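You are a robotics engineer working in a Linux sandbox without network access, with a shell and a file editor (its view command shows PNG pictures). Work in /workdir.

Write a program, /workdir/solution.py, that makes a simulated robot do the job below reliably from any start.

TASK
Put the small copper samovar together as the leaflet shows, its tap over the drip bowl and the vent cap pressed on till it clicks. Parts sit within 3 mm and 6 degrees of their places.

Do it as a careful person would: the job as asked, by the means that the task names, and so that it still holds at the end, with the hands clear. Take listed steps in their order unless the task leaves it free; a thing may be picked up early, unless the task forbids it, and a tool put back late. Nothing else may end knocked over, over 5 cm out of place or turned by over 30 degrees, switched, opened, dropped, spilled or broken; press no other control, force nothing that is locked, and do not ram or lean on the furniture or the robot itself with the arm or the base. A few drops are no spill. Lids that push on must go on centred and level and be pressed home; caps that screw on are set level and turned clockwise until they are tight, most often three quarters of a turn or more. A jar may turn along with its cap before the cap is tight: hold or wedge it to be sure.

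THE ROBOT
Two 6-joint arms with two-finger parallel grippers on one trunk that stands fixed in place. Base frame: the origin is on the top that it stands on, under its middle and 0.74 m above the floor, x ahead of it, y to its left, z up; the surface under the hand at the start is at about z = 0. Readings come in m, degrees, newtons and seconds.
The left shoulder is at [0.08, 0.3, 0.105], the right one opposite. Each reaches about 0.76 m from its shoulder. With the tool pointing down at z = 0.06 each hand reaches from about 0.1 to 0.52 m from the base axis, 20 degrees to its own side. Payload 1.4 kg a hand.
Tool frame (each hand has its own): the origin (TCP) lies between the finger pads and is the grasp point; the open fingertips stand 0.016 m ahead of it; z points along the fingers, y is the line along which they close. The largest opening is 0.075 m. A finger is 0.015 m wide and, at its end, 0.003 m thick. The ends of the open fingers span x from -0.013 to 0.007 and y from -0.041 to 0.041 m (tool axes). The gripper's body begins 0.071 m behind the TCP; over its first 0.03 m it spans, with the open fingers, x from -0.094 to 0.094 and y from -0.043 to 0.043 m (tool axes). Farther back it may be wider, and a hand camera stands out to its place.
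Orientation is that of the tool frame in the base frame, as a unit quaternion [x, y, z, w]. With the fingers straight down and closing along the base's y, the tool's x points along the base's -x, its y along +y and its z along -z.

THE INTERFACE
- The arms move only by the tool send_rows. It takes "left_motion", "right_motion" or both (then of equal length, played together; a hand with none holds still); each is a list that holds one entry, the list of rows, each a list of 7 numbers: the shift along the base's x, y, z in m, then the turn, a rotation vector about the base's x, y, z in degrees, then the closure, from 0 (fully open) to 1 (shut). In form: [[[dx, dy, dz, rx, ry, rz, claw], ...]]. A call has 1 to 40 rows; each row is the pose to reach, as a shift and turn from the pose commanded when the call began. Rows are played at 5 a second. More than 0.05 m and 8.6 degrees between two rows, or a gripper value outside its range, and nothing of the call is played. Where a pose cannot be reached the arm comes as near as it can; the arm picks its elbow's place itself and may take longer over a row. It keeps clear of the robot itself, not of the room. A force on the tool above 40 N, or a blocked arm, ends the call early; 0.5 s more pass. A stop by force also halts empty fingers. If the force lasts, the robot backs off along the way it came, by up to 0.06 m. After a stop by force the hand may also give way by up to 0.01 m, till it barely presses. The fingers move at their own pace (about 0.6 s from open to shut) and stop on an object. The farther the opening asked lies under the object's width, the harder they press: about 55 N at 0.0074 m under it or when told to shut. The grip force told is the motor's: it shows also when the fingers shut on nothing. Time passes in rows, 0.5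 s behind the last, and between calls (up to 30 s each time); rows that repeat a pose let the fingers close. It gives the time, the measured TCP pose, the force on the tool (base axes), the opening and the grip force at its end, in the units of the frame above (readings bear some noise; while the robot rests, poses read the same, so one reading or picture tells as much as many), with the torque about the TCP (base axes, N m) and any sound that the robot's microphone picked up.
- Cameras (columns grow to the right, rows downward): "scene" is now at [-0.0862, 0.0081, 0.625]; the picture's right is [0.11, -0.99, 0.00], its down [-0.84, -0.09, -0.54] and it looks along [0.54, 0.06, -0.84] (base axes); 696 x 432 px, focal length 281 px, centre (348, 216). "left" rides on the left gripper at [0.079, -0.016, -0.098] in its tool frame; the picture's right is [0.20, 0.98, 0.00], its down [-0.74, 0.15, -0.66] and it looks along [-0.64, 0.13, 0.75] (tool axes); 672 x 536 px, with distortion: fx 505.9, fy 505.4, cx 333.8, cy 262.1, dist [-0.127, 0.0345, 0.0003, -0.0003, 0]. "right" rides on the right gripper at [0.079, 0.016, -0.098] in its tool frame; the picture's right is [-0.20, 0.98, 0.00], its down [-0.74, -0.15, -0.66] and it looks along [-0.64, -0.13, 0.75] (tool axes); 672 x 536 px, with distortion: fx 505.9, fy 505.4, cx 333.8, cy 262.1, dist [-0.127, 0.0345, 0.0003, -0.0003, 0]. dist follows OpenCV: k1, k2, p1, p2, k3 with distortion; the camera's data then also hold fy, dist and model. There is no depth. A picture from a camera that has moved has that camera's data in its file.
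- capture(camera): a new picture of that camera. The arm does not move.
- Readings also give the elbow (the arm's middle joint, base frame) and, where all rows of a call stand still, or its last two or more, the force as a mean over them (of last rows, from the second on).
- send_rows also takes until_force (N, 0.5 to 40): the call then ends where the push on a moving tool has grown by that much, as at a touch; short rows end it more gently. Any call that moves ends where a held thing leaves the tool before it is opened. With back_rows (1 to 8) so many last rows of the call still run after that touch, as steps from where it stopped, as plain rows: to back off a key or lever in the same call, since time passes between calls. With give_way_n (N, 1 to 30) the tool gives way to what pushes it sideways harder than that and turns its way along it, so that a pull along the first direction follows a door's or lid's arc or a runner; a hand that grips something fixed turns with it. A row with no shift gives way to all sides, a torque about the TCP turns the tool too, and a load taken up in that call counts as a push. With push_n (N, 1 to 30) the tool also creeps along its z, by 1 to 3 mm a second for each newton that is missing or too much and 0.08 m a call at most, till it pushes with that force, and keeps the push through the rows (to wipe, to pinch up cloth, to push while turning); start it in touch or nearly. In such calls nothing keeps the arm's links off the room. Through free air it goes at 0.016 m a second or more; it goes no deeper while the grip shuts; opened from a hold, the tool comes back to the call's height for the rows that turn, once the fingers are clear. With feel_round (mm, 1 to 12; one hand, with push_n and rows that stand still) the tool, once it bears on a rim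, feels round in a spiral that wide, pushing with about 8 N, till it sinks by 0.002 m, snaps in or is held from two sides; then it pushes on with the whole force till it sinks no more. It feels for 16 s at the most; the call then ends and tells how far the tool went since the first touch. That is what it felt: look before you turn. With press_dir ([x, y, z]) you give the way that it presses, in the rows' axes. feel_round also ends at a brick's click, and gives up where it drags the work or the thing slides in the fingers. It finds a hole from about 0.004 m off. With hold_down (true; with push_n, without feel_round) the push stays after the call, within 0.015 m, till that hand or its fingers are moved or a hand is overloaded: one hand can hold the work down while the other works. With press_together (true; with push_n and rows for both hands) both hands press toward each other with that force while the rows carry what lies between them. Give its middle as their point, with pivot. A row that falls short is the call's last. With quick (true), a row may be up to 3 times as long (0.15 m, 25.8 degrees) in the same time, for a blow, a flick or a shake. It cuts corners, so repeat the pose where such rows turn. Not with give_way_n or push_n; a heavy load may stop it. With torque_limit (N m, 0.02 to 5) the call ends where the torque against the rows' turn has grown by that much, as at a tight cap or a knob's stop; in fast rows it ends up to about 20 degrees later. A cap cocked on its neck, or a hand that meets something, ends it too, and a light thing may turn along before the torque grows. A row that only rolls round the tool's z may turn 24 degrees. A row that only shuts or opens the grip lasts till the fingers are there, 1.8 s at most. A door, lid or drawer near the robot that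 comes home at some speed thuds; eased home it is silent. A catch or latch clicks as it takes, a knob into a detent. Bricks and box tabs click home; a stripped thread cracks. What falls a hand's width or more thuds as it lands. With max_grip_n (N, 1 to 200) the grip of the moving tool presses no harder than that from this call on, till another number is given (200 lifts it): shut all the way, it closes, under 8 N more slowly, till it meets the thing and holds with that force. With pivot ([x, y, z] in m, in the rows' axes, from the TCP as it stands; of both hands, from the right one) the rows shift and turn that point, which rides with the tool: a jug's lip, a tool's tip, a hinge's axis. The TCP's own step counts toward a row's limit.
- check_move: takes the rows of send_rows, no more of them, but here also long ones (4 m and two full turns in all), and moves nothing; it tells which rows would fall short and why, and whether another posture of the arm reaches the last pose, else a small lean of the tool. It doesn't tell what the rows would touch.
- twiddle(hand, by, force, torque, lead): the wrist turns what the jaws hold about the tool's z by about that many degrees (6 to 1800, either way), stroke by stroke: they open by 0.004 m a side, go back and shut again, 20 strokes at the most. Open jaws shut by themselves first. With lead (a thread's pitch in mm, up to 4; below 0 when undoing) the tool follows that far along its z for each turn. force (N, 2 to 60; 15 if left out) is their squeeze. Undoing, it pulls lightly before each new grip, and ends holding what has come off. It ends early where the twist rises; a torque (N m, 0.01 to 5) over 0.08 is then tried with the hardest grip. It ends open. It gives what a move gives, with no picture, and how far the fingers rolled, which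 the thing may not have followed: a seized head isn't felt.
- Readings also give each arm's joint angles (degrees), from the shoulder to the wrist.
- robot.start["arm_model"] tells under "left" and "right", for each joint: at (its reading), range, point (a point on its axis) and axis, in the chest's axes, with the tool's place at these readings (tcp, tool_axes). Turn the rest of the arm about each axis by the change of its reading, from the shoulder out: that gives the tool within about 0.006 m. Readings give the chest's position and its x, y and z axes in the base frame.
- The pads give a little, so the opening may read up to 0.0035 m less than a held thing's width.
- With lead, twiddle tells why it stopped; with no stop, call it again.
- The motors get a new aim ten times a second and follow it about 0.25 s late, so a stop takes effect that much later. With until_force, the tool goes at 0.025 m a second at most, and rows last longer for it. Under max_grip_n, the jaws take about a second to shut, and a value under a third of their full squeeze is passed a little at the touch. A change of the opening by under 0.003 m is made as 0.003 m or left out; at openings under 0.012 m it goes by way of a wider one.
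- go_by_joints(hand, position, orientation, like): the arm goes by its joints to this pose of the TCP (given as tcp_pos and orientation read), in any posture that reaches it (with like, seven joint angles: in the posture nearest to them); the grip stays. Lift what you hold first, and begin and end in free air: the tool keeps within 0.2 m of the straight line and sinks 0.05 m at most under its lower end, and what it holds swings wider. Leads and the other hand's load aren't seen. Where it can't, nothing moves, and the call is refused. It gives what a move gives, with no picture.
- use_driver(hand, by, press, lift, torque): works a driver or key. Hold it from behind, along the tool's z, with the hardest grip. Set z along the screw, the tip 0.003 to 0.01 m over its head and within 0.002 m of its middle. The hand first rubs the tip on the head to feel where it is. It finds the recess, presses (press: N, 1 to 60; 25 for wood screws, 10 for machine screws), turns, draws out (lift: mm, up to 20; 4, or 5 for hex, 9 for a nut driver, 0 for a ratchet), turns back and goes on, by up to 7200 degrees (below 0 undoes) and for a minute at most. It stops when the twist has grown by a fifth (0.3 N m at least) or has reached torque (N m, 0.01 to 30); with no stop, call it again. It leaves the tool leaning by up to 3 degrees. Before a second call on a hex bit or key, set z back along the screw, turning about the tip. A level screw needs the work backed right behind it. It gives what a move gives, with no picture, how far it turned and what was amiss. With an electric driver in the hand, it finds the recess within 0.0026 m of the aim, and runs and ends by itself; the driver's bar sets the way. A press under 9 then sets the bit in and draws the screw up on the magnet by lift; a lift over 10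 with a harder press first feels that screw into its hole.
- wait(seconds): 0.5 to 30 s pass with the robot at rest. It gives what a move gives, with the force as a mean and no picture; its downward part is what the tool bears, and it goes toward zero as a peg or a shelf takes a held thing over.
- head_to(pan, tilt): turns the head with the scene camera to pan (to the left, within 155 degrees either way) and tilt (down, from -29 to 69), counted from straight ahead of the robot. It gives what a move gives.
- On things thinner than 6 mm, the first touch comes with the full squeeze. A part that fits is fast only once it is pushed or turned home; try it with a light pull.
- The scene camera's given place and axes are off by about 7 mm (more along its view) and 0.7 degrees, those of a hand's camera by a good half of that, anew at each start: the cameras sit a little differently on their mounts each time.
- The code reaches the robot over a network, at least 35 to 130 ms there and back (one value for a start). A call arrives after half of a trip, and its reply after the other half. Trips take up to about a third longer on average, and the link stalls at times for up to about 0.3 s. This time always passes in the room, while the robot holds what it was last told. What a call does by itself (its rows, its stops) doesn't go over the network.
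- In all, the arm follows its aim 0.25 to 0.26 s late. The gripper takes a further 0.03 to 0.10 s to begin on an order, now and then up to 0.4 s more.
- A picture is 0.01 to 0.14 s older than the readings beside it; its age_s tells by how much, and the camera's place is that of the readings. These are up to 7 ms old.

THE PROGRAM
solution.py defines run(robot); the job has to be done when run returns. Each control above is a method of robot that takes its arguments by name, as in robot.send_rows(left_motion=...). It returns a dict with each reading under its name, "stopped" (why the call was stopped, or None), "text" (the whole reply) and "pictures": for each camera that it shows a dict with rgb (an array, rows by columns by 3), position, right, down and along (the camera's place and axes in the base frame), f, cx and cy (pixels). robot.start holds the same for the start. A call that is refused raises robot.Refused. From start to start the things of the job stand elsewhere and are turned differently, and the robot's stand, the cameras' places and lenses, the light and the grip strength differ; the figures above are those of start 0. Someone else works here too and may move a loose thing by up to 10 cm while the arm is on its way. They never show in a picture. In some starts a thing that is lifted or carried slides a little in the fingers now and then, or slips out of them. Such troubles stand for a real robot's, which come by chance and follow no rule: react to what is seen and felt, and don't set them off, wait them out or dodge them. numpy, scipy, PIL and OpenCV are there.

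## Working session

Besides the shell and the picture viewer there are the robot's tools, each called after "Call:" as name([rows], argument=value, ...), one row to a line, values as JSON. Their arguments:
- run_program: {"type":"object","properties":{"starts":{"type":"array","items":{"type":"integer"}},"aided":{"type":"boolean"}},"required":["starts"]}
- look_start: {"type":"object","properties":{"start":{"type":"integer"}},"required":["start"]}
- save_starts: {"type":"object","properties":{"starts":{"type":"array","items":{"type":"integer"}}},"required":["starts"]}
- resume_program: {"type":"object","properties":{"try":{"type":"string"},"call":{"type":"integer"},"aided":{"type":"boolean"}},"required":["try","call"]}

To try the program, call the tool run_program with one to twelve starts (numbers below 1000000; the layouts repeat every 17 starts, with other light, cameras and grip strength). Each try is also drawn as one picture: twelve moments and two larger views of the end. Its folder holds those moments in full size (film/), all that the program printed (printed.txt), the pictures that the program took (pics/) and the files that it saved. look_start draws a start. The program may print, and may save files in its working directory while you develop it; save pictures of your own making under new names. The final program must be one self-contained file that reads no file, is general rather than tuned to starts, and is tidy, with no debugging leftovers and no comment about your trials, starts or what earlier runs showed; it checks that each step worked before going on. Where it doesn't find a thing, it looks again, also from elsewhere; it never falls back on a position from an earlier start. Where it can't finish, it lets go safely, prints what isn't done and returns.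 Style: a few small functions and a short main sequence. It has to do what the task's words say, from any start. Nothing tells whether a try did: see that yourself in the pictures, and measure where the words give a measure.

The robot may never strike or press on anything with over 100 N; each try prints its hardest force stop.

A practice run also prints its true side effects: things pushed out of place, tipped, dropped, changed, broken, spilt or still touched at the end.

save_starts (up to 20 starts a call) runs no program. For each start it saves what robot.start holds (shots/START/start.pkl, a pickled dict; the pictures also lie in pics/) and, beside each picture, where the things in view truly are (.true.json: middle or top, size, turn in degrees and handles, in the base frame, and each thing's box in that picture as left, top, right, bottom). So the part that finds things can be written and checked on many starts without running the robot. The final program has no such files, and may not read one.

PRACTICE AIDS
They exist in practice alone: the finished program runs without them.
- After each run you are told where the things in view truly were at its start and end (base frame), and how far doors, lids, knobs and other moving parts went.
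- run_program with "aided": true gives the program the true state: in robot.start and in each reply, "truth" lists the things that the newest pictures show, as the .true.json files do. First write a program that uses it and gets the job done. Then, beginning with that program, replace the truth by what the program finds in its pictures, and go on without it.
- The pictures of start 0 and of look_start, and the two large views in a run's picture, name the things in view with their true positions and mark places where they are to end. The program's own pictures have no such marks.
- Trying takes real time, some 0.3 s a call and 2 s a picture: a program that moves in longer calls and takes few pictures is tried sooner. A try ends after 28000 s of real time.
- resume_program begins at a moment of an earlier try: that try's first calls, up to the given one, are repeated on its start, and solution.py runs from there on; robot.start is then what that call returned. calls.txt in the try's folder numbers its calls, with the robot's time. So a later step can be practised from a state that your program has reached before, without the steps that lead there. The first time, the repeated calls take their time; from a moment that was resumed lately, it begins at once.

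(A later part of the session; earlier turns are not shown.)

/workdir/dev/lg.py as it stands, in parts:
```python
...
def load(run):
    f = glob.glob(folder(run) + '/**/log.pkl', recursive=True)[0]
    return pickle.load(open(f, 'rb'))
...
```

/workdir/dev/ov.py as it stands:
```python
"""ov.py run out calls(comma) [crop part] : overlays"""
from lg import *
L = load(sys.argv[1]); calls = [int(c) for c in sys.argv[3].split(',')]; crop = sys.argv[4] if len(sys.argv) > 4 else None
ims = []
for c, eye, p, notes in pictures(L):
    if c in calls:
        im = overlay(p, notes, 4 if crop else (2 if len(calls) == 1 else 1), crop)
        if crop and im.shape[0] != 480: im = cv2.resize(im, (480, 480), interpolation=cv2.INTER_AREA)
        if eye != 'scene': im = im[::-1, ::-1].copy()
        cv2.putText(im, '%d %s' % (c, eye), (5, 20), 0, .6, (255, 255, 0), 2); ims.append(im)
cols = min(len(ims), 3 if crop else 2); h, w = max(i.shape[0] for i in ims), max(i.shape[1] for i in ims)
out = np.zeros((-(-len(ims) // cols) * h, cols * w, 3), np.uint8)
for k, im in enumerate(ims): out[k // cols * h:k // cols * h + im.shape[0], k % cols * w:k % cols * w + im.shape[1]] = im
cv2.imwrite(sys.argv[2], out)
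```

View /workdir/runs/010_start6/film.png

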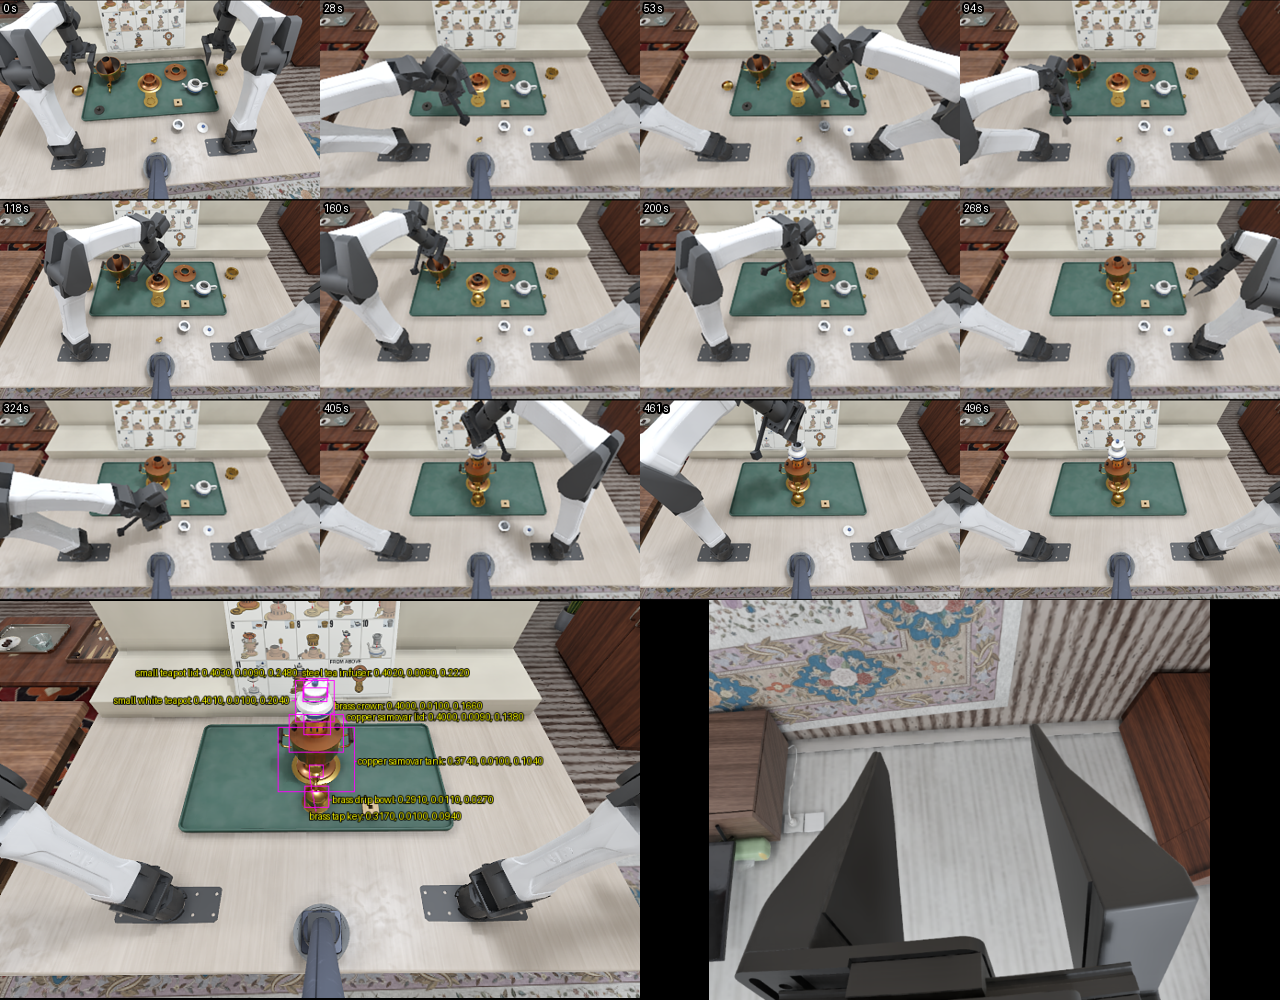

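```bash
cd /workdir/dev; OMP_NUM_THREADS=1 python3 lg.py 010_start6 all 50 125
```

```text
50  play l tool [256.8 246.1 29.3] lag [-2.3 -1.1 0.3] [-0.3 0.3 0.2] F [-0.3 -1.4 5.7] open 11.6 
50 >take left
51  play l tool [260.5 245.0 82.4] lag [1.5 -2.1 -0.5] [-0.6 -0.2 0.1] F [0.5 0.0 -3.0] open 11.6 load [265.4 246.2 59.2] tilt 0.6
52  see l grate HELD ok 0.58 inn [1.1 0.4 -0.6] [0.4 -0.2 -0.1] sd [0.7 0.4 0.5]  
52 >put grate
53  play l tool [395.0 14.5 94.2] lag [0.8 0.1 0.8] [0.1 -0.6 0.8] F [-6.5 6.1 -3.0] open 11.6 load [399.2 10.8 70.7] tilt 0.7
54  play l tool [394.9 14.5 94.1] lag [0.7 0.1 0.8] [0.1 -0.5 0.4] F [-1.9 1.5 -0.7] open 11.6 load [399.0 10.7 70.7] tilt 0.5
55  see l grate HELD ok 0.62 inn [-0.0 0.0 0.1] [0.0 0.2 -0.0] sd [0.4 0.2 0.3]  
55  see l foot  ok 0.67 inn [-0.6 0.3 0.7] [0.0 0.1 -0.4] sd [0.6 0.6 0.7]  est-true [-1.9 0.5 -0.2]
55 >line_up grate
56  play l tool [392.7 15.9 87.4] lag [-0.7 1.6 0.8] [0.6 -0.1 0.6] F [0.5 -1.6 1.7] open 11.6 load [396.5 12.2 63.9] tilt 0.6
57  see l grate HELD ok 0.63 inn [-0.1 -0.0 0.1] [-0.0 0.0 -0.0] sd [0.3 0.2 0.2]  
57  see l foot  ok 0.71 inn [0.5 0.5 0.2] [0.0 0.1 -2.0] sd [0.2 0.2 0.2]  est-true [-1.9 0.5 -0.2]
58  play l tool [393.1 14.4 82.2] lag [-1.8 1.7 1.7] [0.6 0.2 0.2] F [-0.5 -0.4 2.9] open 11.6 load [396.9 10.6 58.7] tilt 0.3
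59  play l tool [394.3 13.8 76.2] lag [-1.8 1.2 1.6] [0.7 0.1 0.2] F [-0.5 -0.5 2.0] open 11.6 load [398.2 10.0 52.8] tilt 0.2
60  play l tool [394.1 13.7 75.6] lag [-1.9 0.6 1.0] [0.7 0.1 0.2] F [0.1 -1.3 1.3] open 11.6 load [398.0 9.9 52.1] tilt 0.2
61  play l tool [393.9 14.8 74.4] lag [-2.2 1.0 -0.2] [0.7 0.3 0.2] F [2.2 -2.1 2.1] open 11.6 load [397.7 11.0 51.0] tilt 0.4
62  play l tool [394.0 14.7 74.3] lag [-2.5 1.3 -0.3] [0.7 0.3 0.2] F [-2.2 0.7 -0.1] open 11.6 load [397.8 10.9 50.9] tilt 0.4
62 >lower grate
63  play l tool [394.7 14.4 68.6] lag [-1.8 1.2 2.0] [0.6 0.2 0.2] F [-0.4 -0.1 2.0] open 11.6 load [398.5 10.6 45.2] tilt 0.3
64  play l tool [394.9 14.7 59.7] lag [-1.6 1.4 1.1] [0.7 0.2 0.2] F [0.2 -0.1 1.7] open 11.6 load [398.7 10.9 36.3] tilt 0.3
65  play l tool [394.9 14.9 51.7] lag [-1.7 1.6 1.1] [0.6 0.2 0.2] F [0.1 -1.0 2.0] open 11.6 load [398.6 11.0 28.3] tilt 0.3
66  play l tool [395.2 14.8 50.2] lag [-1.4 1.5 2.3] [0.7 0.2 0.2] F [1.7 -1.5 5.7] open 11.6 load [398.9 11.0 26.7] tilt 0.3
67  play l tool [394.8 14.6 49.7] lag [-1.8 1.4 3.2] [0.6 0.1 0.2] F [2.8 -2.3 9.8] open 11.6 load [398.6 10.8 26.3] tilt 0.2
67 >retreat left
68  play l tool [395.6 14.8 48.4] lag [-1.0 1.6 1.9] [0.4 0.1 0.3] F [0.1 -0.2 2.1] open 22.4 load [399.4 10.9 25.0] tilt 0.2
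69  play l tool [381.7 29.0 104.2] lag [0.8 -0.5 -3.3] [0.1 -0.3 0.4] F [-0.3 -0.9 -1.9] open 22.4 
70  see l grate  ok 0.64 inn [0.2 -0.2 2.5] [0.3 -0.7 0.0] sd [1.1 1.1 2.0]  est-true [-0.6 -0.4 -0.7]
71 >pick drip bowl
72  play l tool [351.0 339.0 83.6] lag [-3.7 -0.7 -1.1] [-0.4 0.5 -0.7] F [-5.7 -0.3 -1.8] open 70.0 
73  play l tool [351.1 339.1 83.6] lag [-3.6 -0.6 -1.0] [-0.4 0.4 -0.7] F [-4.4 0.0 -1.9] open 70.0 
74  see l drip bowl  ok 0.78 inn [2.8 8.5 -5.6] [1.1 -0.1 -0.0] sd [1.1 0.9 0.8] MOVED est-true [0.4 8.9 -3.8]
75  play l tool [367.1 352.8 50.4] lag [-2.0 -2.7 0.5] [-0.8 0.2 0.2] F [-0.1 -1.1 3.0] open 70.0 
76  see l drip bowl  ok 0.72 inn [-0.6 1.0 -0.1] [0.9 -0.1 0.0] sd [0.5 0.5 0.5]  est-true [-0.3 7.5 -0.6]
77  play l tool [370.7 360.2 31.2] lag [-1.6 -2.4 1.4] [-0.7 0.0 0.3] F [0.1 -1.6 2.5] open 70.0 
78  play l tool [372.4 362.4 22.1] lag [-1.4 -1.8 0.5] [-0.6 0.1 0.3] F [-0.9 -1.5 2.7] open 70.0 
79  play l tool [372.7 362.0 22.2] lag [-0.9 -1.7 -0.1] [-0.5 -0.0 0.2] F [-0.5 0.2 1.2] open 70.0 
80  play l tool [372.9 361.6 22.0] lag [-0.7 -2.1 -0.3] [-0.5 0.0 -0.0] F [-4.0 0.8 0.7] open 51.7 
80 >take left
81  play l tool [375.0 362.8 81.1] lag [1.4 -0.9 -1.6] [-0.4 -0.2 0.2] F [1.8 -0.5 -3.3] open 51.7 load [378.2 366.1 58.7] tilt 0.4
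82  see l drip bowl HELD ok 0.59 inn [-0.8 -0.2 1.3] [0.4 -0.2 0.1] sd [0.5 0.5 0.5]  
82 >put drip bowl
83  play l tool [284.9 16.7 80.9] lag [-2.2 3.7 -0.6] [0.6 0.3 0.7] F [-3.9 5.0 -1.4] open 51.3 load [287.7 14.3 59.5] tilt 0.7
84  play l tool [284.9 16.6 81.0] lag [-2.2 3.6 -0.5] [0.6 0.3 0.7] F [-4.6 4.5 -2.0] open 51.3 load [287.7 14.2 59.6] tilt 0.7
85  see l drip bowl HELD ok 0.58 inn [-0.6 -0.4 2.2] [0.0 0.1 0.0] sd [0.2 0.3 0.2] MOVED 
85  see l foot  ok 0.58 inn [-0.5 -0.6 0.3] [0.0 0.1 0.1] sd [0.6 0.7 0.6]  est-true [-2.1 0.3 -0.1]
85 >line_up drip bowl
86  play l tool [289.0 11.3 51.5] lag [-0.7 2.6 1.8] [0.4 0.0 0.9] F [-0.8 -0.3 2.4] open 51.3 load [291.5 9.1 32.3] tilt 0.4
87  see l drip bowl HELD ok 0.59 inn [-0.1 -0.0 0.0] [0.1 0.0 -0.0] sd [0.3 0.3 0.3]  
87  see l foot  ok 0.52 inn [-0.8 0.1 -0.3] [0.0 0.1 0.0] sd [0.4 0.4 0.4]  est-true [-2.1 0.3 -0.1]
88  play l tool [287.1 12.3 43.1] lag [-1.0 2.6 1.6] [0.6 0.1 0.4] F [-0.3 0.0 2.3] open 51.3 load [289.5 10.3 23.9] tilt 0.2
89  play l tool [288.0 11.9 38.1] lag [-0.6 2.1 1.5] [0.6 0.0 0.5] F [-0.8 -0.8 2.3] open 51.3 load [290.4 9.8 18.9] tilt 0.1
90  play l tool [287.8 12.2 37.7] lag [-0.3 2.0 1.1] [0.6 0.1 0.4] F [0.1 -0.7 2.0] open 51.3 load [290.1 10.2 18.5] tilt 0.2
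90 >lower drip bowl
91  play l tool [286.8 13.0 32.6] lag [-1.2 2.8 4.0] [0.6 0.1 0.3] F [1.0 -0.1 12.0] open 51.3 load [289.2 10.9 13.4] tilt 0.2
92  play l tool [288.2 11.5 29.9] lag [0.1 1.4 6.7] [0.1 -0.3 0.2] F [0.1 1.2 17.6] open 51.3 load [290.7 9.3 10.7] tilt 0.4
92 >retreat left
93  play l tool [288.2 11.9 25.7] lag [0.1 1.7 2.5] [0.3 -0.1 0.2] F [-3.4 3.4 7.2] open 66.6 load [290.6 9.7 6.5] tilt 0.2
94  play l tool [275.3 26.5 82.5] lag [2.5 0.1 -1.7] [0.0 -0.3 0.1] F [1.3 -0.6 -2.3] open 66.6 
95  see l drip bowl  FAIL 0.30 inn [5.0 5.2 -3.6] [0.1 1.9 0.1] sd [1.1 1.1 2.0]  est-true [-0.4 -1.3 -0.5]
96 >pick tank
97  play l tool [419.8 221.6 172.2] lag [1.4 1.1 0.9] [0.2 -0.6 0.6] F [-5.0 0.2 -3.2] open 53.4 
98  play l tool [419.8 221.6 172.2] lag [1.4 1.1 0.9] [0.2 -0.6 0.6] F [-4.8 0.4 -3.2] open 53.4 
99  see l tank  ok 0.62 inn [-0.6 -0.1 1.5] [0.3 -0.2 -0.5] sd [0.7 0.9 0.6]  est-true [-1.6 0.3 0.2]
100  play l tool [431.0 212.6 138.7] lag [-2.2 2.9 0.0] [0.3 0.2 0.4] F [-0.5 0.4 2.0] open 53.4 
101  see l tank  ok 0.56 inn [-0.5 -0.1 0.1] [0.0 -0.1 -0.1] sd [0.4 0.4 0.3]  est-true [-1.6 0.2 0.1]
102  play l tool [443.3 203.4 122.8] lag [-2.2 0.6 0.7] [0.3 0.5 -0.5] F [-1.3 1.3 1.9] open 53.4 
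103  play l tool [446.8 203.8 114.8] lag [-2.1 0.8 0.3] [0.1 0.4 -0.4] F [0.0 -1.4 2.9] open 53.4 
104  play l tool [448.0 204.1 114.6] lag [-0.9 1.1 0.1] [0.2 0.1 -0.2] F [-2.8 1.3 1.6] open 39.8 
104 >take left
105  play l tool [444.8 204.1 164.4] lag [-4.1 0.9 -4.1] [0.4 1.3 -0.4] F [-7.0 1.6 -8.6] open 39.8 load [448.0 201.4 55.8] tilt 1.1
106  see l tank HELD ok 0.53 inn [-0.1 -0.0 0.1] [0.3 0.1 0.2] sd [1.7 1.5 0.5]  
106 >put tank
107  play l tool [387.6 15.6 174.1] lag [-5.1 1.8 -4.2] [0.4 1.2 -1.1] F [-7.2 5.6 -10.1] open 39.8 load [390.6 12.9 65.6] tilt 1.3
108  play l tool [387.8 16.0 174.2] lag [-4.9 2.2 -4.2] [0.6 1.0 -0.9] F [-5.6 5.6 -10.2] open 39.8 load [391.1 13.6 65.6] tilt 1.2
109  see l tank HELD ok 0.51 inn [-0.2 -0.1 0.0] [0.0 0.0 0.0] sd [0.2 0.2 0.1]  
109 >line_up tank
110  play l tool [389.2 16.2 171.3] lag [-8.3 4.5 -5.3] [1.4 2.2 -0.9] F [3.0 -1.7 -0.7] open 39.8 load [392.6 14.2 62.8] tilt 1.3
111  see l tank HELD ok 0.52 inn [-0.2 -0.1 0.0] [0.0 0.1 0.2] sd [0.1 0.1 0.1]  
112  play l tool [393.2 13.9 163.4] lag [-7.8 4.6 -8.3] [1.7 2.4 -0.7] F [6.8 -6.5 0.2] open 39.8 load [398.0 10.7 54.9] tilt 0.3
113  play l tool [393.3 13.6 161.3] lag [-7.7 4.8 -8.3] [1.7 2.4 -0.7] F [6.0 -6.7 -0.4] open 39.8 load [398.1 10.5 52.8] tilt 0.3
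113 >lower tank
114  play l tool [393.8 13.4 153.8] lag [-7.2 4.6 -7.8] [1.8 2.3 -0.7] F [4.8 -4.1 -1.2] open 39.8 load [398.9 10.4 45.3] tilt 0.3
115  play l tool [394.0 13.9 150.6] lag [-6.9 5.1 -7.5] [1.8 2.3 -0.6] F [5.8 -5.3 0.4] open 39.8 load [399.1 10.9 42.2] tilt 0.3
115 >retreat left
116  play l tool [398.4 8.9 154.9] lag [-2.6 0.3 -2.9] [0.5 0.8 -0.6] F [4.9 -3.0 0.2] open 49.6 load [406.3 3.6 46.7] tilt 1.7
117  play l tool [372.8 24.2 210.6] lag [1.2 -2.3 -2.2] [-0.1 -0.4 -0.8] F [0.7 -1.1 -2.6] open 49.6 
118  see l tank  ok 0.39 inn [-4.5 3.8 -4.9] [-0.5 -1.8 1.1] sd [1.1 1.1 2.0]  est-true [3.4 -2.8 1.7]
119 >pick tap key
120  play l tool [86.7 30.6 97.0] lag [-1.4 1.7 -0.4] [0.8 0.2 -0.6] F [0.5 -4.4 1.8] open 19.7 
121  play l tool [86.9 30.3 97.1] lag [-1.2 1.4 -0.3] [0.6 0.1 -0.6] F [0.9 -4.1 1.6] open 19.7 
122  see l tap key  ok 0.52 inn [-1.8 0.3 2.4] [-0.7 1.0 1.9] sd [0.8 0.8 0.7]  est-true [-2.2 -0.5 0.0]
122  see l infuser  ok 0.69 inn [-1.1 -2.8 -0.1] [-0.2 0.7 -0.0] sd [0.8 1.2 0.6]  est-true [-2.5 0.2 -0.1]
123  play l tool [93.9 19.5 63.2] lag [-0.6 3.4 0.3] [0.6 0.2 -0.8] F [-1.6 -0.3 3.5] open 19.7 
124  see l tap key  ok 0.56 inn [0.4 2.8 2.3] [0.3 -0.2 -1.5] sd [0.4 0.5 0.5]  est-true [-2.0 -0.2 0.1]
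125  play l tool [96.4 10.3 43.9] lag [-0.8 2.2 0.5] [0.2 0.2 -0.2] F [-0.6 0.1 2.1] open 19.7 
```

```bash
cd /workdir/dev; OMP_NUM_THREADS=1 python3 ov.py 010_start6 /tmp/a.png 74,76,82,85,87,95 "drip bowl"; OMP_NUM_THREADS=1 python3 lg.py 010_start6 all 125 235 | cut -c1-170
```

```text
125  play l tool [96.4 10.3 43.9] lag [-0.8 2.2 0.5] [0.2 0.2 -0.2] F [-0.6 0.1 2.1] open 19.7 
126  play l tool [97.7 8.9 36.4] lag [-0.9 2.0 0.6] [0.2 0.2 0.0] F [-1.6 0.3 2.7] open 19.7 
127  play l tool [97.0 8.3 36.3] lag [-1.7 1.4 0.5] [0.3 0.1 -0.1] F [-0.3 5.0 2.0] open 5.1 
127 >take left
128  play l tool [98.5 5.7 93.5] lag [-0.2 -1.2 -2.0] [-0.4 0.2 0.1] F [-1.0 0.9 -4.6] open 5.1 load [100.5 1.2 57.4] tilt 0.7
129  see l tap key HELD ok 0.52 inn [-0.5 0.5 0.8] [-0.2 0.2 0.5] sd [0.4 0.8 0.6]  
129 >put tap key
130  play l tool [318.1 11.7 138.3] lag [1.8 0.5 -0.6] [0.0 -0.5 0.9] F [-5.4 5.1 -3.3] open 5.1 load [318.5 7.0 102.3] tilt 0.5
131  play l tool [317.6 11.9 138.7] lag [1.3 0.7 -0.2] [0.0 -0.4 0.6] F [-5.3 4.7 -3.9] open 5.1 load [317.9 7.2 102.7] tilt 0.4
132  see l tap key HELD ok 0.60 inn [-0.3 1.4 1.3] [-0.7 -0.1 0.8] sd [0.2 0.5 0.4]  
132  see l tank  ok 0.57 inn [-5.0 2.2 -1.2] [1.3 3.3 -1.8] sd [0.9 0.9 0.8]  est-true [-1.2 -0.4 0.2]
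132 >line_up tap key
133  play l tool [314.0 13.9 134.6] lag [1.8 -0.1 -1.6] [0.2 -0.3 0.7] F [5.5 -5.0 1.7] open 5.1 load [313.9 9.7 98.9] tilt 0.1
134  see l tap key HELD ok 0.58 inn [-0.2 1.0 0.7] [-0.1 0.0 0.6] sd [0.2 0.4 0.3]  
134  see l tank  ok 0.57 inn [-0.5 -0.9 0.9] [-0.1 -0.0 -0.2] sd [0.3 0.3 0.3]  est-true [-2.0 -0.7 0.6]
135  play l tool [310.7 16.7 133.2] lag [-0.0 1.9 -1.1] [0.7 0.2 0.6] F [4.1 -4.2 0.9] open 5.1 load [310.2 12.8 97.5] tilt 0.7
136  play l tool [311.9 15.7 129.2] lag [-1.1 3.1 0.3] [0.7 0.1 0.7] F [-0.1 0.5 1.8] open 5.1 load [311.4 11.7 93.5] tilt 0.6
137  play l tool [312.2 14.5 127.3] lag [-1.7 3.1 -0.1] [0.6 0.2 0.6] F [-1.7 0.7 0.6] open 5.1 load [311.7 10.5 91.6] tilt 0.6
138  play l tool [313.7 14.7 127.2] lag [-0.9 3.3 -0.2] [0.6 0.1 0.7] F [-5.7 4.0 -3.4] open 5.1 load [313.2 10.7 91.5] tilt 0.6
139  play l tool [313.3 14.1 126.8] lag [-0.5 2.9 -0.6] [0.6 0.2 0.6] F [0.0 0.0 1.9] open 5.1 load [312.8 10.1 91.1] tilt 0.6
139 >lower tap key
140  play l tool [312.9 14.7 119.0] lag [-0.8 3.5 -0.4] [0.7 0.3 0.4] F [3.1 -2.8 2.3] open 5.1 load [312.3 10.8 83.3] tilt 0.8
141  play l tool [313.3 14.6 111.2] lag [-0.4 3.4 -0.2] [0.7 0.3 0.5] F [2.6 -1.6 2.2] open 5.1 load [312.7 10.7 75.5] tilt 0.8
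142  play l tool [311.8 14.0 108.5] lag [-2.0 2.8 -0.3] [0.5 0.5 0.2] F [2.4 -0.9 2.3] open 5.1 load [311.0 9.9 72.8] tilt 0.9
142 >retreat left
143  play l tool [312.2 13.5 108.5] lag [-1.6 2.3 -0.3] [0.4 0.4 0.2] F [2.5 -1.4 0.9] open 15.0 load [311.5 9.4 72.8] tilt 0.8
144  play l tool [316.8 32.9 167.7] lag [1.9 -0.4 -2.2] [0.3 -0.2 0.2] F [0.0 -0.7 -2.7] open 15.0 
145  see l tap key  ok 0.56 inn [2.7 3.3 3.9] [-1.2 -0.3 0.6] sd [1.1 1.1 2.0]  est-true [-3.0 0.8 2.9]
146 >pick lid
148  play l tool [119.0 644.0 235.0] lag [1.5 2.9 -1.8] [0.2 -0.2 -0.6] F [-0.4 -0.1 -4.6] open 15.0 
149  play r tool [435.8 -165.3 90.7] lag [-2.7 -1.5 1.0] [-0.5 0.8 -0.9] F [-4.3 -0.8 -0.2] open 66.0 
150  play r tool [436.3 -165.1 90.8] lag [-2.3 -1.3 1.1] [-0.4 0.7 -0.8] F [0.9 -0.5 2.2] open 66.0 
151  see r lid  ok 0.73 inn [-0.8 -0.5 1.1] [-0.0 -0.0 0.2] sd [0.8 0.8 0.7]  est-true [-1.7 0.5 0.3]
151  see r foot  ok 0.63 inn [0.6 -0.1 -0.8] [-0.1 -0.1 6.2] sd [0.4 0.3 0.4]  est-true [-2.6 0.7 -0.2]
151  see r grate  FAIL 0.24 inn [-3.5 -9.0 -0.3] [2.7 0.2 -0.0] sd [0.5 0.4 0.3]  est-true [-1.3 -0.1 -0.6]
152  play r tool [448.5 -148.5 58.2] lag [-1.6 -2.1 1.6] [-0.4 0.1 -0.1] F [-0.1 -1.3 3.1] open 66.0 
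153  see r lid  ok 0.71 inn [-1.5 0.9 0.2] [0.1 0.0 0.2] sd [0.4 0.4 0.4]  est-true [-1.7 0.6 0.4]
154  play r tool [452.1 -137.5 40.2] lag [-2.3 -0.6 1.4] [-0.0 0.1 0.5] F [-0.1 -0.5 2.4] open 66.0 
155  play r tool [454.7 -135.5 33.0] lag [-2.4 -0.6 1.0] [0.0 0.2 0.6] F [-0.9 -0.7 2.4] open 66.0 
156  play r tool [455.5 -135.5 32.8] lag [-1.6 -0.6 0.8] [-0.1 0.1 0.5] F [-2.3 -1.6 2.5] open 52.4 
156 >take right
157  play r tool [456.9 -134.7 81.8] lag [-0.2 0.2 -3.9] [-0.0 0.3 0.4] F [-0.3 -1.1 -4.5] open 52.4 load [460.0 -128.9 55.3] tilt 0.3
158  see r lid HELD ok 0.61 inn [-0.5 0.2 0.1] [-0.2 -0.1 0.1] sd [0.5 0.6 0.5]  
158 >put lid
159  play r tool [389.4 1.1 216.0] lag [-3.9 -2.9 -1.6] [-0.6 0.6 0.5] F [-4.0 -3.0 -3.3] open 52.4 load [392.3 6.7 189.5] tilt 0.9
160  play r tool [392.2 2.9 217.9] lag [-1.1 -1.1 0.3] [-0.2 0.2 0.4] F [-6.9 -4.8 -7.1] open 52.4 load [395.3 8.7 191.4] tilt 0.3
161  see r lid HELD ok 0.59 inn [0.4 1.0 -0.7] [-0.0 0.3 4.3] sd [0.2 0.2 0.1] MOVED 
161  see r tank  ok 0.50 inn [0.2 -0.2 -2.4] [-0.6 3.3 0.1] sd [1.0 1.0 0.6] MOVED est-true [-2.6 -0.6 1.0]
161 >line_up lid
162  play r tool [392.4 0.6 207.4] lag [-3.6 -2.2 -4.7] [-0.8 1.1 0.6] F [7.7 7.1 5.0] open 52.4 load [396.1 6.9 180.2] tilt 1.1
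163  see r lid HELD ok 0.59 inn [0.0 0.0 -0.0] [0.0 0.0 0.0] sd [0.2 0.2 0.2]  
163  see r tank  ok 0.60 inn [-1.1 -0.7 -0.4] [-0.4 1.0 2.1] sd [0.6 0.7 0.4]  est-true [-0.5 -1.7 3.1]
164  play r tool [395.7 1.6 206.7] lag [-3.1 -2.0 -4.6] [-1.0 1.5 -0.0] F [5.8 5.8 3.0] open 52.4 load [399.6 8.1 179.5] tilt 0.5
165  play r tool [395.2 1.2 201.7] lag [-3.1 -2.4 -4.4] [-0.8 1.4 -0.1] F [7.8 6.4 4.4] open 52.4 load [399.2 7.8 174.6] tilt 0.4
165 >lower lid
166  play r tool [395.0 1.2 193.8] lag [-3.3 -2.4 -4.3] [-0.8 1.4 -0.1] F [7.0 6.5 3.0] open 52.4 load [399.0 7.8 166.7] tilt 0.4
167  play r tool [394.8 1.9 186.3] lag [-3.5 -1.7 -3.9] [-0.9 1.4 -0.0] F [5.6 5.2 3.1] open 52.4 load [398.8 8.4 159.1] tilt 0.4
168  play r tool [395.1 1.8 177.7] lag [-3.3 -1.8 -4.5] [-0.9 1.4 -0.0] F [6.6 6.1 3.3] open 52.4 load [399.1 8.3 150.5] tilt 0.4
169  play r tool [395.2 1.4 169.5] lag [-3.2 -2.1 -4.7] [-0.9 1.4 -0.1] F [7.3 5.6 2.7] open 52.4 load [399.2 8.0 142.3] tilt 0.4
170  play r tool [395.2 1.3 161.6] lag [-3.2 -2.2 -4.6] [-0.9 1.4 -0.1] F [6.5 5.2 2.0] open 52.4 load [399.2 7.9 134.4] tilt 0.4
171  play r tool [395.3 1.4 155.8] lag [-3.1 -2.2 -2.3] [-0.7 1.2 -0.1] F [5.3 4.6 3.3] open 52.4 load [399.4 8.0 128.7] tilt 0.2
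172  play r tool [395.1 1.6 155.1] lag [-3.3 -2.0 0.8] [-0.4 0.9 -0.1] F [3.1 3.0 7.0] open 52.4 load [399.3 8.4 128.0] tilt 0.4
172 >retreat right
173  play r tool [395.7 2.5 153.2] lag [-2.7 -1.0 -1.0] [-0.2 0.4 -0.1] F [5.1 3.6 5.1] open 62.2 load [400.1 9.4 126.2] tilt 0.8
174  play r tool [381.5 -23.3 207.4] lag [2.0 1.4 -2.2] [0.1 -0.4 -0.8] F [-0.2 0.5 -2.2] open 62.2 
175  see r lid  ok 0.65 inn [-0.6 -1.0 1.9] [-0.3 0.6 0.3] sd [1.1 1.1 2.0]  est-true [-0.4 -0.4 3.9]
176 >pick vent cap
177  play r tool [318.3 -349.6 73.4] lag [1.4 -2.1 -2.0] [-0.7 0.4 -0.8] F [4.2 -2.0 1.2] open 29.2 
178  play r tool [318.5 -349.4 73.5] lag [1.6 -1.9 -1.9] [-0.7 0.3 -0.6] F [3.1 -1.8 0.6] open 29.2 
179  see r vent cap  ok 0.75 inn [-5.8 -2.5 3.1] [1.0 0.3 -0.0] sd [4.4 4.2 0.8]  est-true [-4.6 0.8 0.1]
179  see r teapot  ok 0.62 inn [-3.4 6.1 0.0] [-0.2 -1.7 0.1] sd [1.0 1.0 0.8] MOVED est-true [-3.8 4.6 -0.9]
181  play r tool [311.4 -318.3 83.2] lag [-1.6 2.0 0.2] [0.6 0.4 0.7] F [2.4 -1.0 1.2] open 29.2 
182  play r tool [311.5 -318.4 83.2] lag [-1.5 1.9 0.2] [0.7 0.3 0.4] F [1.2 -0.2 1.2] open 29.2 
183  see r vent cap  ok 0.71 inn [-0.1 -2.9 1.3] [-0.9 -0.6 0.0] sd [0.9 1.1 0.7]  est-true [-4.2 0.1 0.2]
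184  play r tool [312.9 -314.9 47.9] lag [-1.4 2.1 1.6] [0.6 0.0 0.6] F [-1.4 -1.2 1.6] open 29.2 
185  see r vent cap  ok 0.69 inn [0.1 0.6 0.6] [-2.3 -0.8 0.0] sd [0.4 0.4 0.6]  est-true [-4.2 0.4 0.1]
186  play r tool [313.1 -312.9 26.8] lag [-1.1 0.7 1.6] [0.5 -0.2 0.5] F [-0.4 -0.7 2.9] open 29.2 
187  play r tool [311.8 -309.2 19.2] lag [-2.2 1.5 1.8] [0.6 -0.1 0.7] F [-1.1 -0.7 3.2] open 29.2 
188  play r tool [312.4 -309.6 18.0] lag [-2.6 2.0 0.9] [0.6 -0.0 0.6] F [-3.7 1.1 0.2] open 29.2 
189  play r tool [313.9 -310.8 18.7] lag [-1.6 1.2 0.7] [0.5 -0.2 0.6] F [-4.4 1.5 -1.0] open 29.2 
190  play r tool [314.0 -310.6 18.7] lag [-1.5 1.4 0.7] [0.5 -0.2 0.6] F [-1.4 0.5 2.2] open 14.3 
190 >take right
191  play r tool [316.9 -311.9 76.8] lag [1.4 0.2 -1.1] [0.4 -0.3 0.4] F [0.7 0.7 -2.8] open 14.3 load [316.9 -308.9 58.2] tilt 0.2
192  see r vent cap HELD ok 0.64 inn [0.6 -0.1 1.5] [-0.3 -0.3 -0.1] sd [0.3 0.6 0.7]  
192 >put vent cap
194  play r tool [156.6 2.3 78.2] lag [-1.8 0.6 -0.3] [0.6 0.7 -1.0] F [-1.4 -5.2 -2.2] open 14.3 load [157.9 0.7 59.7] tilt 0.9
195  play r tool [156.9 2.5 78.4] lag [-1.5 0.8 -0.1] [0.5 0.6 -0.6] F [0.0 -0.9 -0.7] open 14.3 load [158.3 0.9 59.9] tilt 0.8
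196  see r vent cap HELD ok 0.53 inn [0.4 0.4 0.9] [0.2 -0.5 -0.0] sd [0.2 0.3 0.6]  
196 >line_up vent cap
197  play r tool [157.5 -0.4 33.9] lag [-2.4 -1.4 1.3] [0.1 0.5 -0.5] F [0.0 -0.5 1.8] open 14.3 load [159.1 -2.3 15.4] tilt 0.5
198  see r vent cap HELD ok 0.53 inn [0.1 0.7 1.3] [0.5 0.6 -0.0] sd [0.2 0.3 0.6]  
199  play r tool [158.9 1.9 26.7] lag [-1.9 -1.2 1.6] [-0.2 0.2 -0.5] F [0.2 -0.2 2.5] open 14.3 load [160.6 0.0 8.3] tilt 0.5
200  play r tool [158.3 2.4 21.1] lag [-1.9 -0.8 1.3] [-0.2 0.1 -0.4] F [-0.2 -2.3 1.2] open 14.3 load [160.0 0.5 2.7] tilt 0.6
200 >lower vent cap
201  play r tool [159.6 2.5 20.0] lag [-0.6 -0.7 5.0] [-0.3 -0.4 -0.4] F [-1.7 3.6 12.2] open 14.3 load [161.5 0.5 1.7] tilt 1.0
201 >retreat right
202  play r tool [159.2 1.8 20.7] lag [-1.0 -1.4 5.7] [-0.3 -0.5 -0.2] F [0.5 1.1 1.8] open 25.2 load [161.1 -0.2 2.4] tilt 1.1
203  play r tool [153.3 12.4 76.9] lag [2.3 1.0 -1.9] [-0.1 -0.4 0.5] F [0.3 -0.2 -2.5] open 25.2 
204  see r vent cap  ok 0.55 inn [0.5 -1.0 2.0] [-0.5 -1.3 0.0] sd [1.1 1.1 2.1]  est-true [-2.8 0.3 3.7]
205 >pick vent cap
207  play r tool [119.8 -643.9 233.1] lag [-1.9 -0.6 -2.0] [-0.2 0.6 0.1] F [-0.2 -0.5 -2.2] open 25.2 
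209  play l tool [148.9 41.6 74.4] lag [-0.5 2.3 -1.2] [0.7 0.2 0.3] F [1.2 -3.9 2.7] open 29.2 
210  play l tool [149.0 41.3 74.5] lag [-0.4 2.0 -1.1] [0.6 0.1 0.4] F [0.7 -3.9 1.2] open 29.2 
211  see l vent cap  ok 0.66 inn [0.5 0.1 1.5] [-0.5 0.2 0.0] sd [1.0 1.0 0.6]  est-true [-3.2 0.2 0.3]
211  see l drip bowl  FAIL 0.28 inn [3.5 0.7 -0.8] [1.1 -1.2 -0.0] sd [1.2 1.1 2.1]  est-true [-0.3 -1.1 -0.5]
211  see l infuser  ok 0.47 inn [-0.6 -3.5 -0.6] [0.1 -0.1 -0.0] sd [0.6 0.7 0.5]  est-true [-2.5 -0.3 -0.1]
212  play l tool [154.7 22.3 44.3] lag [-0.4 3.2 -0.3] [0.7 0.2 0.5] F [0.2 0.7 2.9] open 29.2 
213  see l vent cap  ok 0.71 inn [0.4 -0.9 0.0] [-0.2 -0.2 0.0] sd [0.4 0.6 0.5]  est-true [-2.9 0.9 0.1]
214  play l tool [156.8 10.7 25.9] lag [-0.9 2.4 -0.5] [0.5 0.0 0.1] F [0.1 1.2 3.2] open 29.2 
215  play l tool [159.0 7.3 19.7] lag [-0.2 2.1 -0.0] [0.4 -0.0 0.3] F [0.1 0.3 2.5] open 29.2 
216  play l tool [159.2 7.0 19.2] lag [0.0 1.8 -0.4] [0.4 -0.1 0.3] F [-0.4 1.2 5.3] open 14.3 
216 >take left
217  play l tool [160.0 4.7 77.3] lag [0.8 -0.5 -2.2] [-0.3 -0.2 0.3] F [-1.0 -0.1 -3.6] open 14.3 load [161.6 -1.5 58.2] tilt 0.7
218  see l vent cap HELD ok 0.60 inn [0.6 0.4 -0.5] [-1.9 0.2 -0.1] sd [0.4 0.7 0.6]  
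218 >put vent cap
219  play l tool [435.3 7.6 181.5] lag [-1.1 -1.8 -0.5] [-0.4 -0.1 -0.5] F [-5.3 5.2 -4.0] open 14.3 load [442.0 7.5 162.2] tilt 0.4
220  play l tool [435.9 6.8 182.5] lag [-0.5 -2.6 0.5] [-0.5 -0.1 -0.6] F [-7.7 6.8 -5.1] open 14.3 load [442.6 6.6 163.2] tilt 0.5
221  see l vent cap HELD ok 0.67 inn [-0.1 -0.2 -0.2] [-1.2 0.3 -0.0] sd [0.3 0.6 0.3]  
221  see l lid  ok 0.54 inn [-1.9 2.0 -0.9] [-0.0 0.2 0.1] sd [0.9 0.9 0.6]  est-true [-0.8 0.5 3.0]
221 >line_up vent cap
222  play l tool [432.5 12.7 171.0] lag [-3.3 -0.3 -4.6] [0.5 1.1 -0.6] F [6.5 -6.9 4.9] open 14.3 load [439.1 13.1 151.4] tilt 1.6
223  see l vent cap HELD ok 0.47 inn [0.2 0.7 -0.3] [0.1 -0.1 0.1] sd [0.3 0.5 0.3]  
223  see l lid  ok 0.56 inn [0.2 0.6 0.9] [-0.0 -0.2 0.3] sd [0.3 0.3 0.3]  est-true [-0.8 0.7 3.0]
224  play l tool [435.7 11.1 170.4] lag [-3.0 0.2 -4.2] [0.4 0.9 -0.5] F [4.2 -3.1 1.9] open 14.3 load [442.7 11.2 151.0] tilt 0.2
225  play l tool [435.0 10.2 165.0] lag [-3.2 -0.1 -4.2] [0.4 1.1 -0.7] F [7.3 -6.7 2.6] open 14.3 load [442.0 10.3 145.5] tilt 0.1
225 >lower vent cap
226  play l tool [435.1 10.6 158.7] lag [-3.2 0.3 -2.5] [0.3 0.9 -0.6] F [5.3 -4.9 3.9] open 14.3 load [442.1 10.7 139.2] tilt 0.3
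227  play l tool [435.4 10.1 155.5] lag [-2.9 -0.2 0.0] [0.1 0.6 -0.7] F [4.3 -4.9 7.5] open 14.3 load [442.6 10.0 136.1] tilt 0.7
227 >retreat left
228  play l tool [435.4 10.4 155.1] lag [-2.9 0.1 -0.4] [0.1 0.7 -0.5] F [2.4 -1.8 3.2] open 25.2 load [442.5 10.4 135.7] tilt 0.5
229  play l tool [405.1 7.0 209.7] lag [1.0 -2.3 -1.0] [-0.4 -0.1 -0.8] F [-3.1 3.4 -5.4] open 25.2 
230  see l vent cap  FAIL 0.00 inn [-0.0 -0.0 -0.0] [0.0 0.0 0.0] sd [1.1 1.2 2.0]  est-true [-0.5 0.4 -0.3]
231 >pick crown
233  play l tool [117.7 639.3 233.9] lag [-0.6 -2.0 -1.5] [-0.6 0.2 0.5] F [0.6 6.0 4.7] open 25.2 
234  play r tool [410.4 -369.4 88.9] lag [-2.9 -0.1 -0.9] [0.2 0.8 0.2] F [4.9 -1.2 1.2] open 73.8 
235  play r tool [410.8 -369.5 89.0] lag [-2.5 -0.2 -0.8] [0.2 0.7 0.1] F [4.9 -1.6 0.5] open 73.8 
```

View /tmp/a.png

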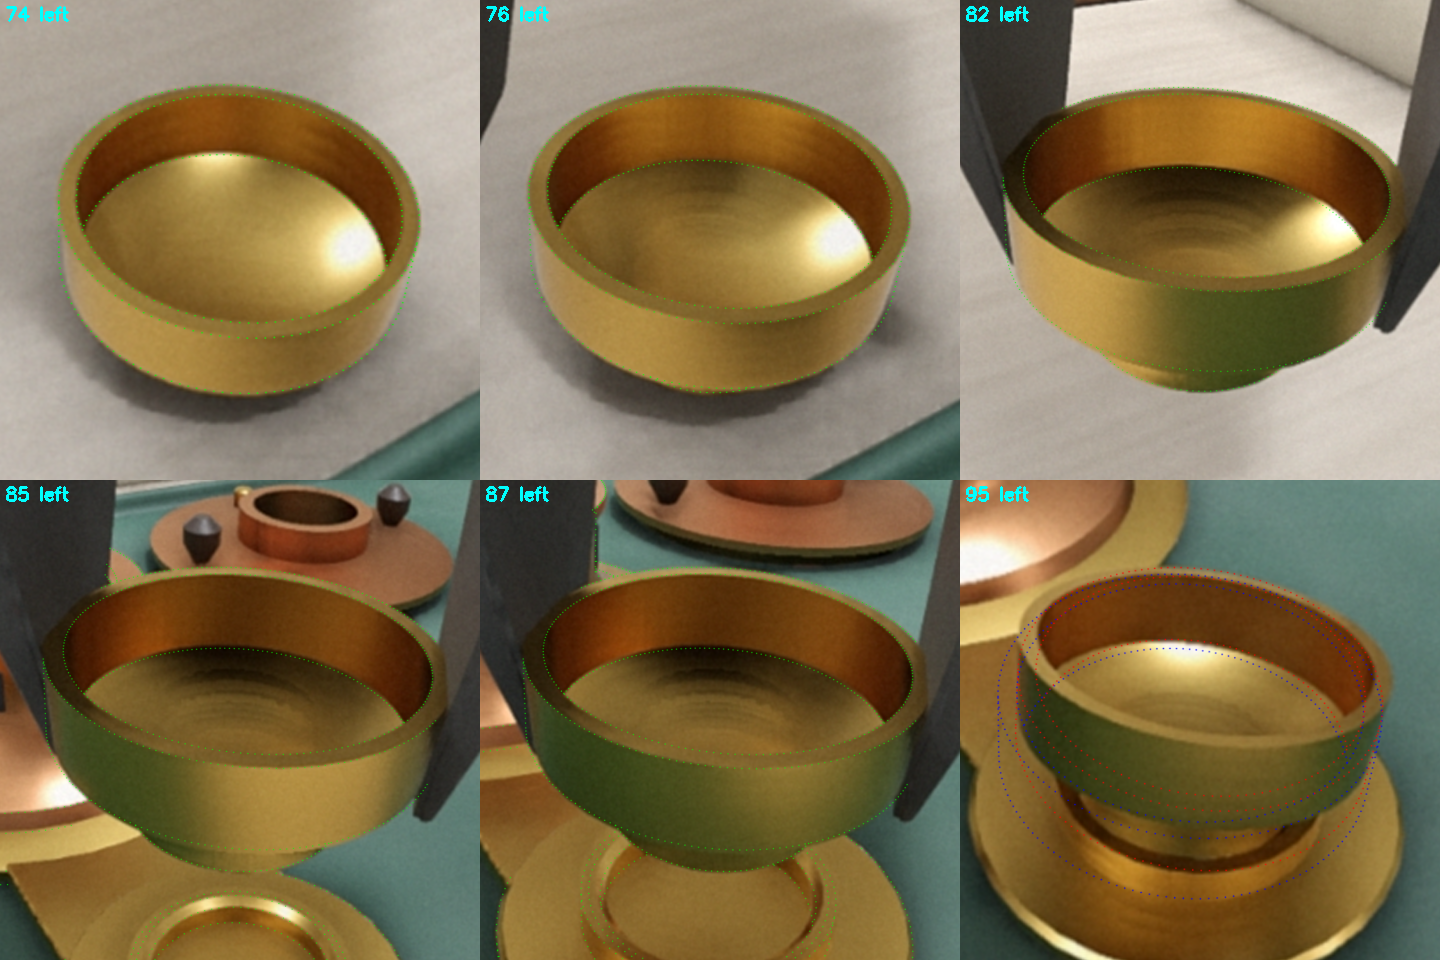

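```bash
cd /workdir; python3 - <<'EOF'
import json,glob,collections
D=collections.defaultdict(list)
for s in range(17):
    seen={}
    for f in glob.glob(f'shots/{s}/pics/*.true.json'):
        j=json.load(open(f)); 
        for t in (j if isinstance(j,list) else j.get('things',j)):
            seen[t['name']]=t
    for n,t in seen.items(): D[n].append((s,t))
t=D['brass drip bowl'][0][1]; print(t)
for n,l in D.items():
    print(n,' '.join('%d:%s'%(s,'x'.join('%.0f'%(1000*v) for v in t['size'])) for s,t in l))
EOF
```

```text
{'name': 'brass drip bowl', 'centre': [0.17, 0.35, 0.013], 'size': [0.056, 0.053, 0.026], 'yaw': -144.0, 'tilt': 0, 'foot_top_z': [0.0, 0.026]}
iron grate 0:46x46x23 1:46x46x23 2:46x46x23 3:46x46x23 4:46x46x23 5:46x46x23 6:46x46x23 7:46x46x23 8:46x46x23 9:46x46x23 10:46x46x23 11:46x46x23 12:46x46x23 13:46x46x23 14:46x46x23 15:46x46x23 16:46x46x23
brass drip bowl 0:56x53x26 1:56x53x26 2:56x53x26 3:56x53x26 4:56x53x26 5:56x53x26 6:56x53x26 7:56x53x26 8:56x53x26 9:56x53x26 10:56x53x26 11:56x53x26 12:56x53x26 13:56x53x26 14:56x53x26 15:56x53x26
copper samovar tank 0:170x171x128 1:170x171x128 2:170x171x128 3:170x171x128 4:170x171x128 5:170x171x128 6:170x171x128 7:170x171x128 8:170x171x128 9:170x171x128 10:170x171x128 11:170x171x128 12:170x171x128 13:170x171x128 14:170x171x128 15:170x171x128 16:170x171x128
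brass tap key 0:29x18x44 1:29x18x44 2:29x18x44 4:29x18x44 5:29x18x44 6:29x18x44 7:29x18x44 8:29x18x44 9:29x18x44 10:29x18x44 11:29x18x44 12:29x18x44 13:29x18x44 14:29x18x44 15:29x18x44 16:29x18x44
copper samovar lid 0:120x120x27 1:120x120x27 2:120x120x27 3:120x120x27 4:120x120x27 5:120x120x27 6:120x120x27 7:120x120x27 8:120x120x27 9:120x120x27 10:120x120x27 11:120x120x27 12:120x120x27 13:120x120x27 14:120x120x27 15:120x120x27 16:120x120x27
brass crown 0:61x61x36 1:61x61x36 2:61x61x36 3:61x61x36 4:61x61x36 5:61x61x36 6:61x61x36 7:61x61x36 8:61x61x36 9:61x61x36 10:61x61x36 11:61x61x36 12:61x61x36 13:61x61x36 14:61x61x36 15:61x61x36 16:61x61x36
small white teapot 0:130x74x56 1:130x74x56 2:130x74x56 3:130x74x56 4:130x74x56 5:130x74x56 6:130x74x56 7:130x74x56 8:130x74x56 9:130x74x56 10:130x74x56 11:130x74x56 12:130x74x56 13:130x74x56 14:130x74x56 15:130x74x56 16:130x74x56
steel tea infuser 0:46x46x39 1:46x46x39 2:46x46x39 3:46x46x39 4:46x46x39 5:46x46x39 6:46x46x39 7:46x46x39 8:46x46x39 9:46x46x39 10:46x46x39 11:46x46x39 12:46x46x39 13:46x46x39 14:46x46x39 15:46x46x39 16:46x46x39
small teapot lid 0:46x46x26 1:46x46x26 2:46x46x26 3:46x46x26 4:46x46x26 5:46x46x26 6:46x46x26 7:46x46x26 8:46x46x26 9:46x46x26 10:46x46x26 11:46x46x26 12:46x46x26 13:46x46x26 14:46x46x26 15:46x46x26 16:46x46x26
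brass vent cap 0:16x16x18 1:16x16x18 2:16x16x18 3:16x16x18 4:16x16x18 5:16x16x18 6:16x16x18 7:16x16x18 8:16x16x18 9:16x16x18 10:16x16x18 11:16x16x18 12:16x16x18 13:16x16x18 14:16x16x18 15:16x16x18 16:16x16x18
samovar foot 0:124x204x44 1:124x204x44 2:124x204x44 3:124x204x44 4:124x204x44 5:124x204x44 6:124x204x44 7:124x204x44 8:124x204x44 9:124x204x44 10:124x204x44 11:124x204x44 12:124x204x44 13:124x204x44 14:124x204x44 15:124x204x44 16:124x204x44
green tray 0:620x330x20 1:620x330x20 2:620x330x20 3:620x330x20 4:620x330x20 5:620x330x20 6:620x330x20 7:620x330x20 8:620x330x20 9:620x330x20 10:620x330x20 11:620x330x20 12:620x330x20 13:620x330x20 14:620x330x20 15:620x330x20 16:620x330x20
samovar leaflet 0:420x193x265 1:420x193x265 2:420x193x265 3:420x193x265 4:420x193x265 5:420x193x265 6:420x193x265 7:420x193x265 8:420x193x265 9:420x193x265 10:420x193x265 11:420x193x265 12:420x193x265 13:420x193x265 14:420x193x265 15:420x193x265 16:420x193x265
```

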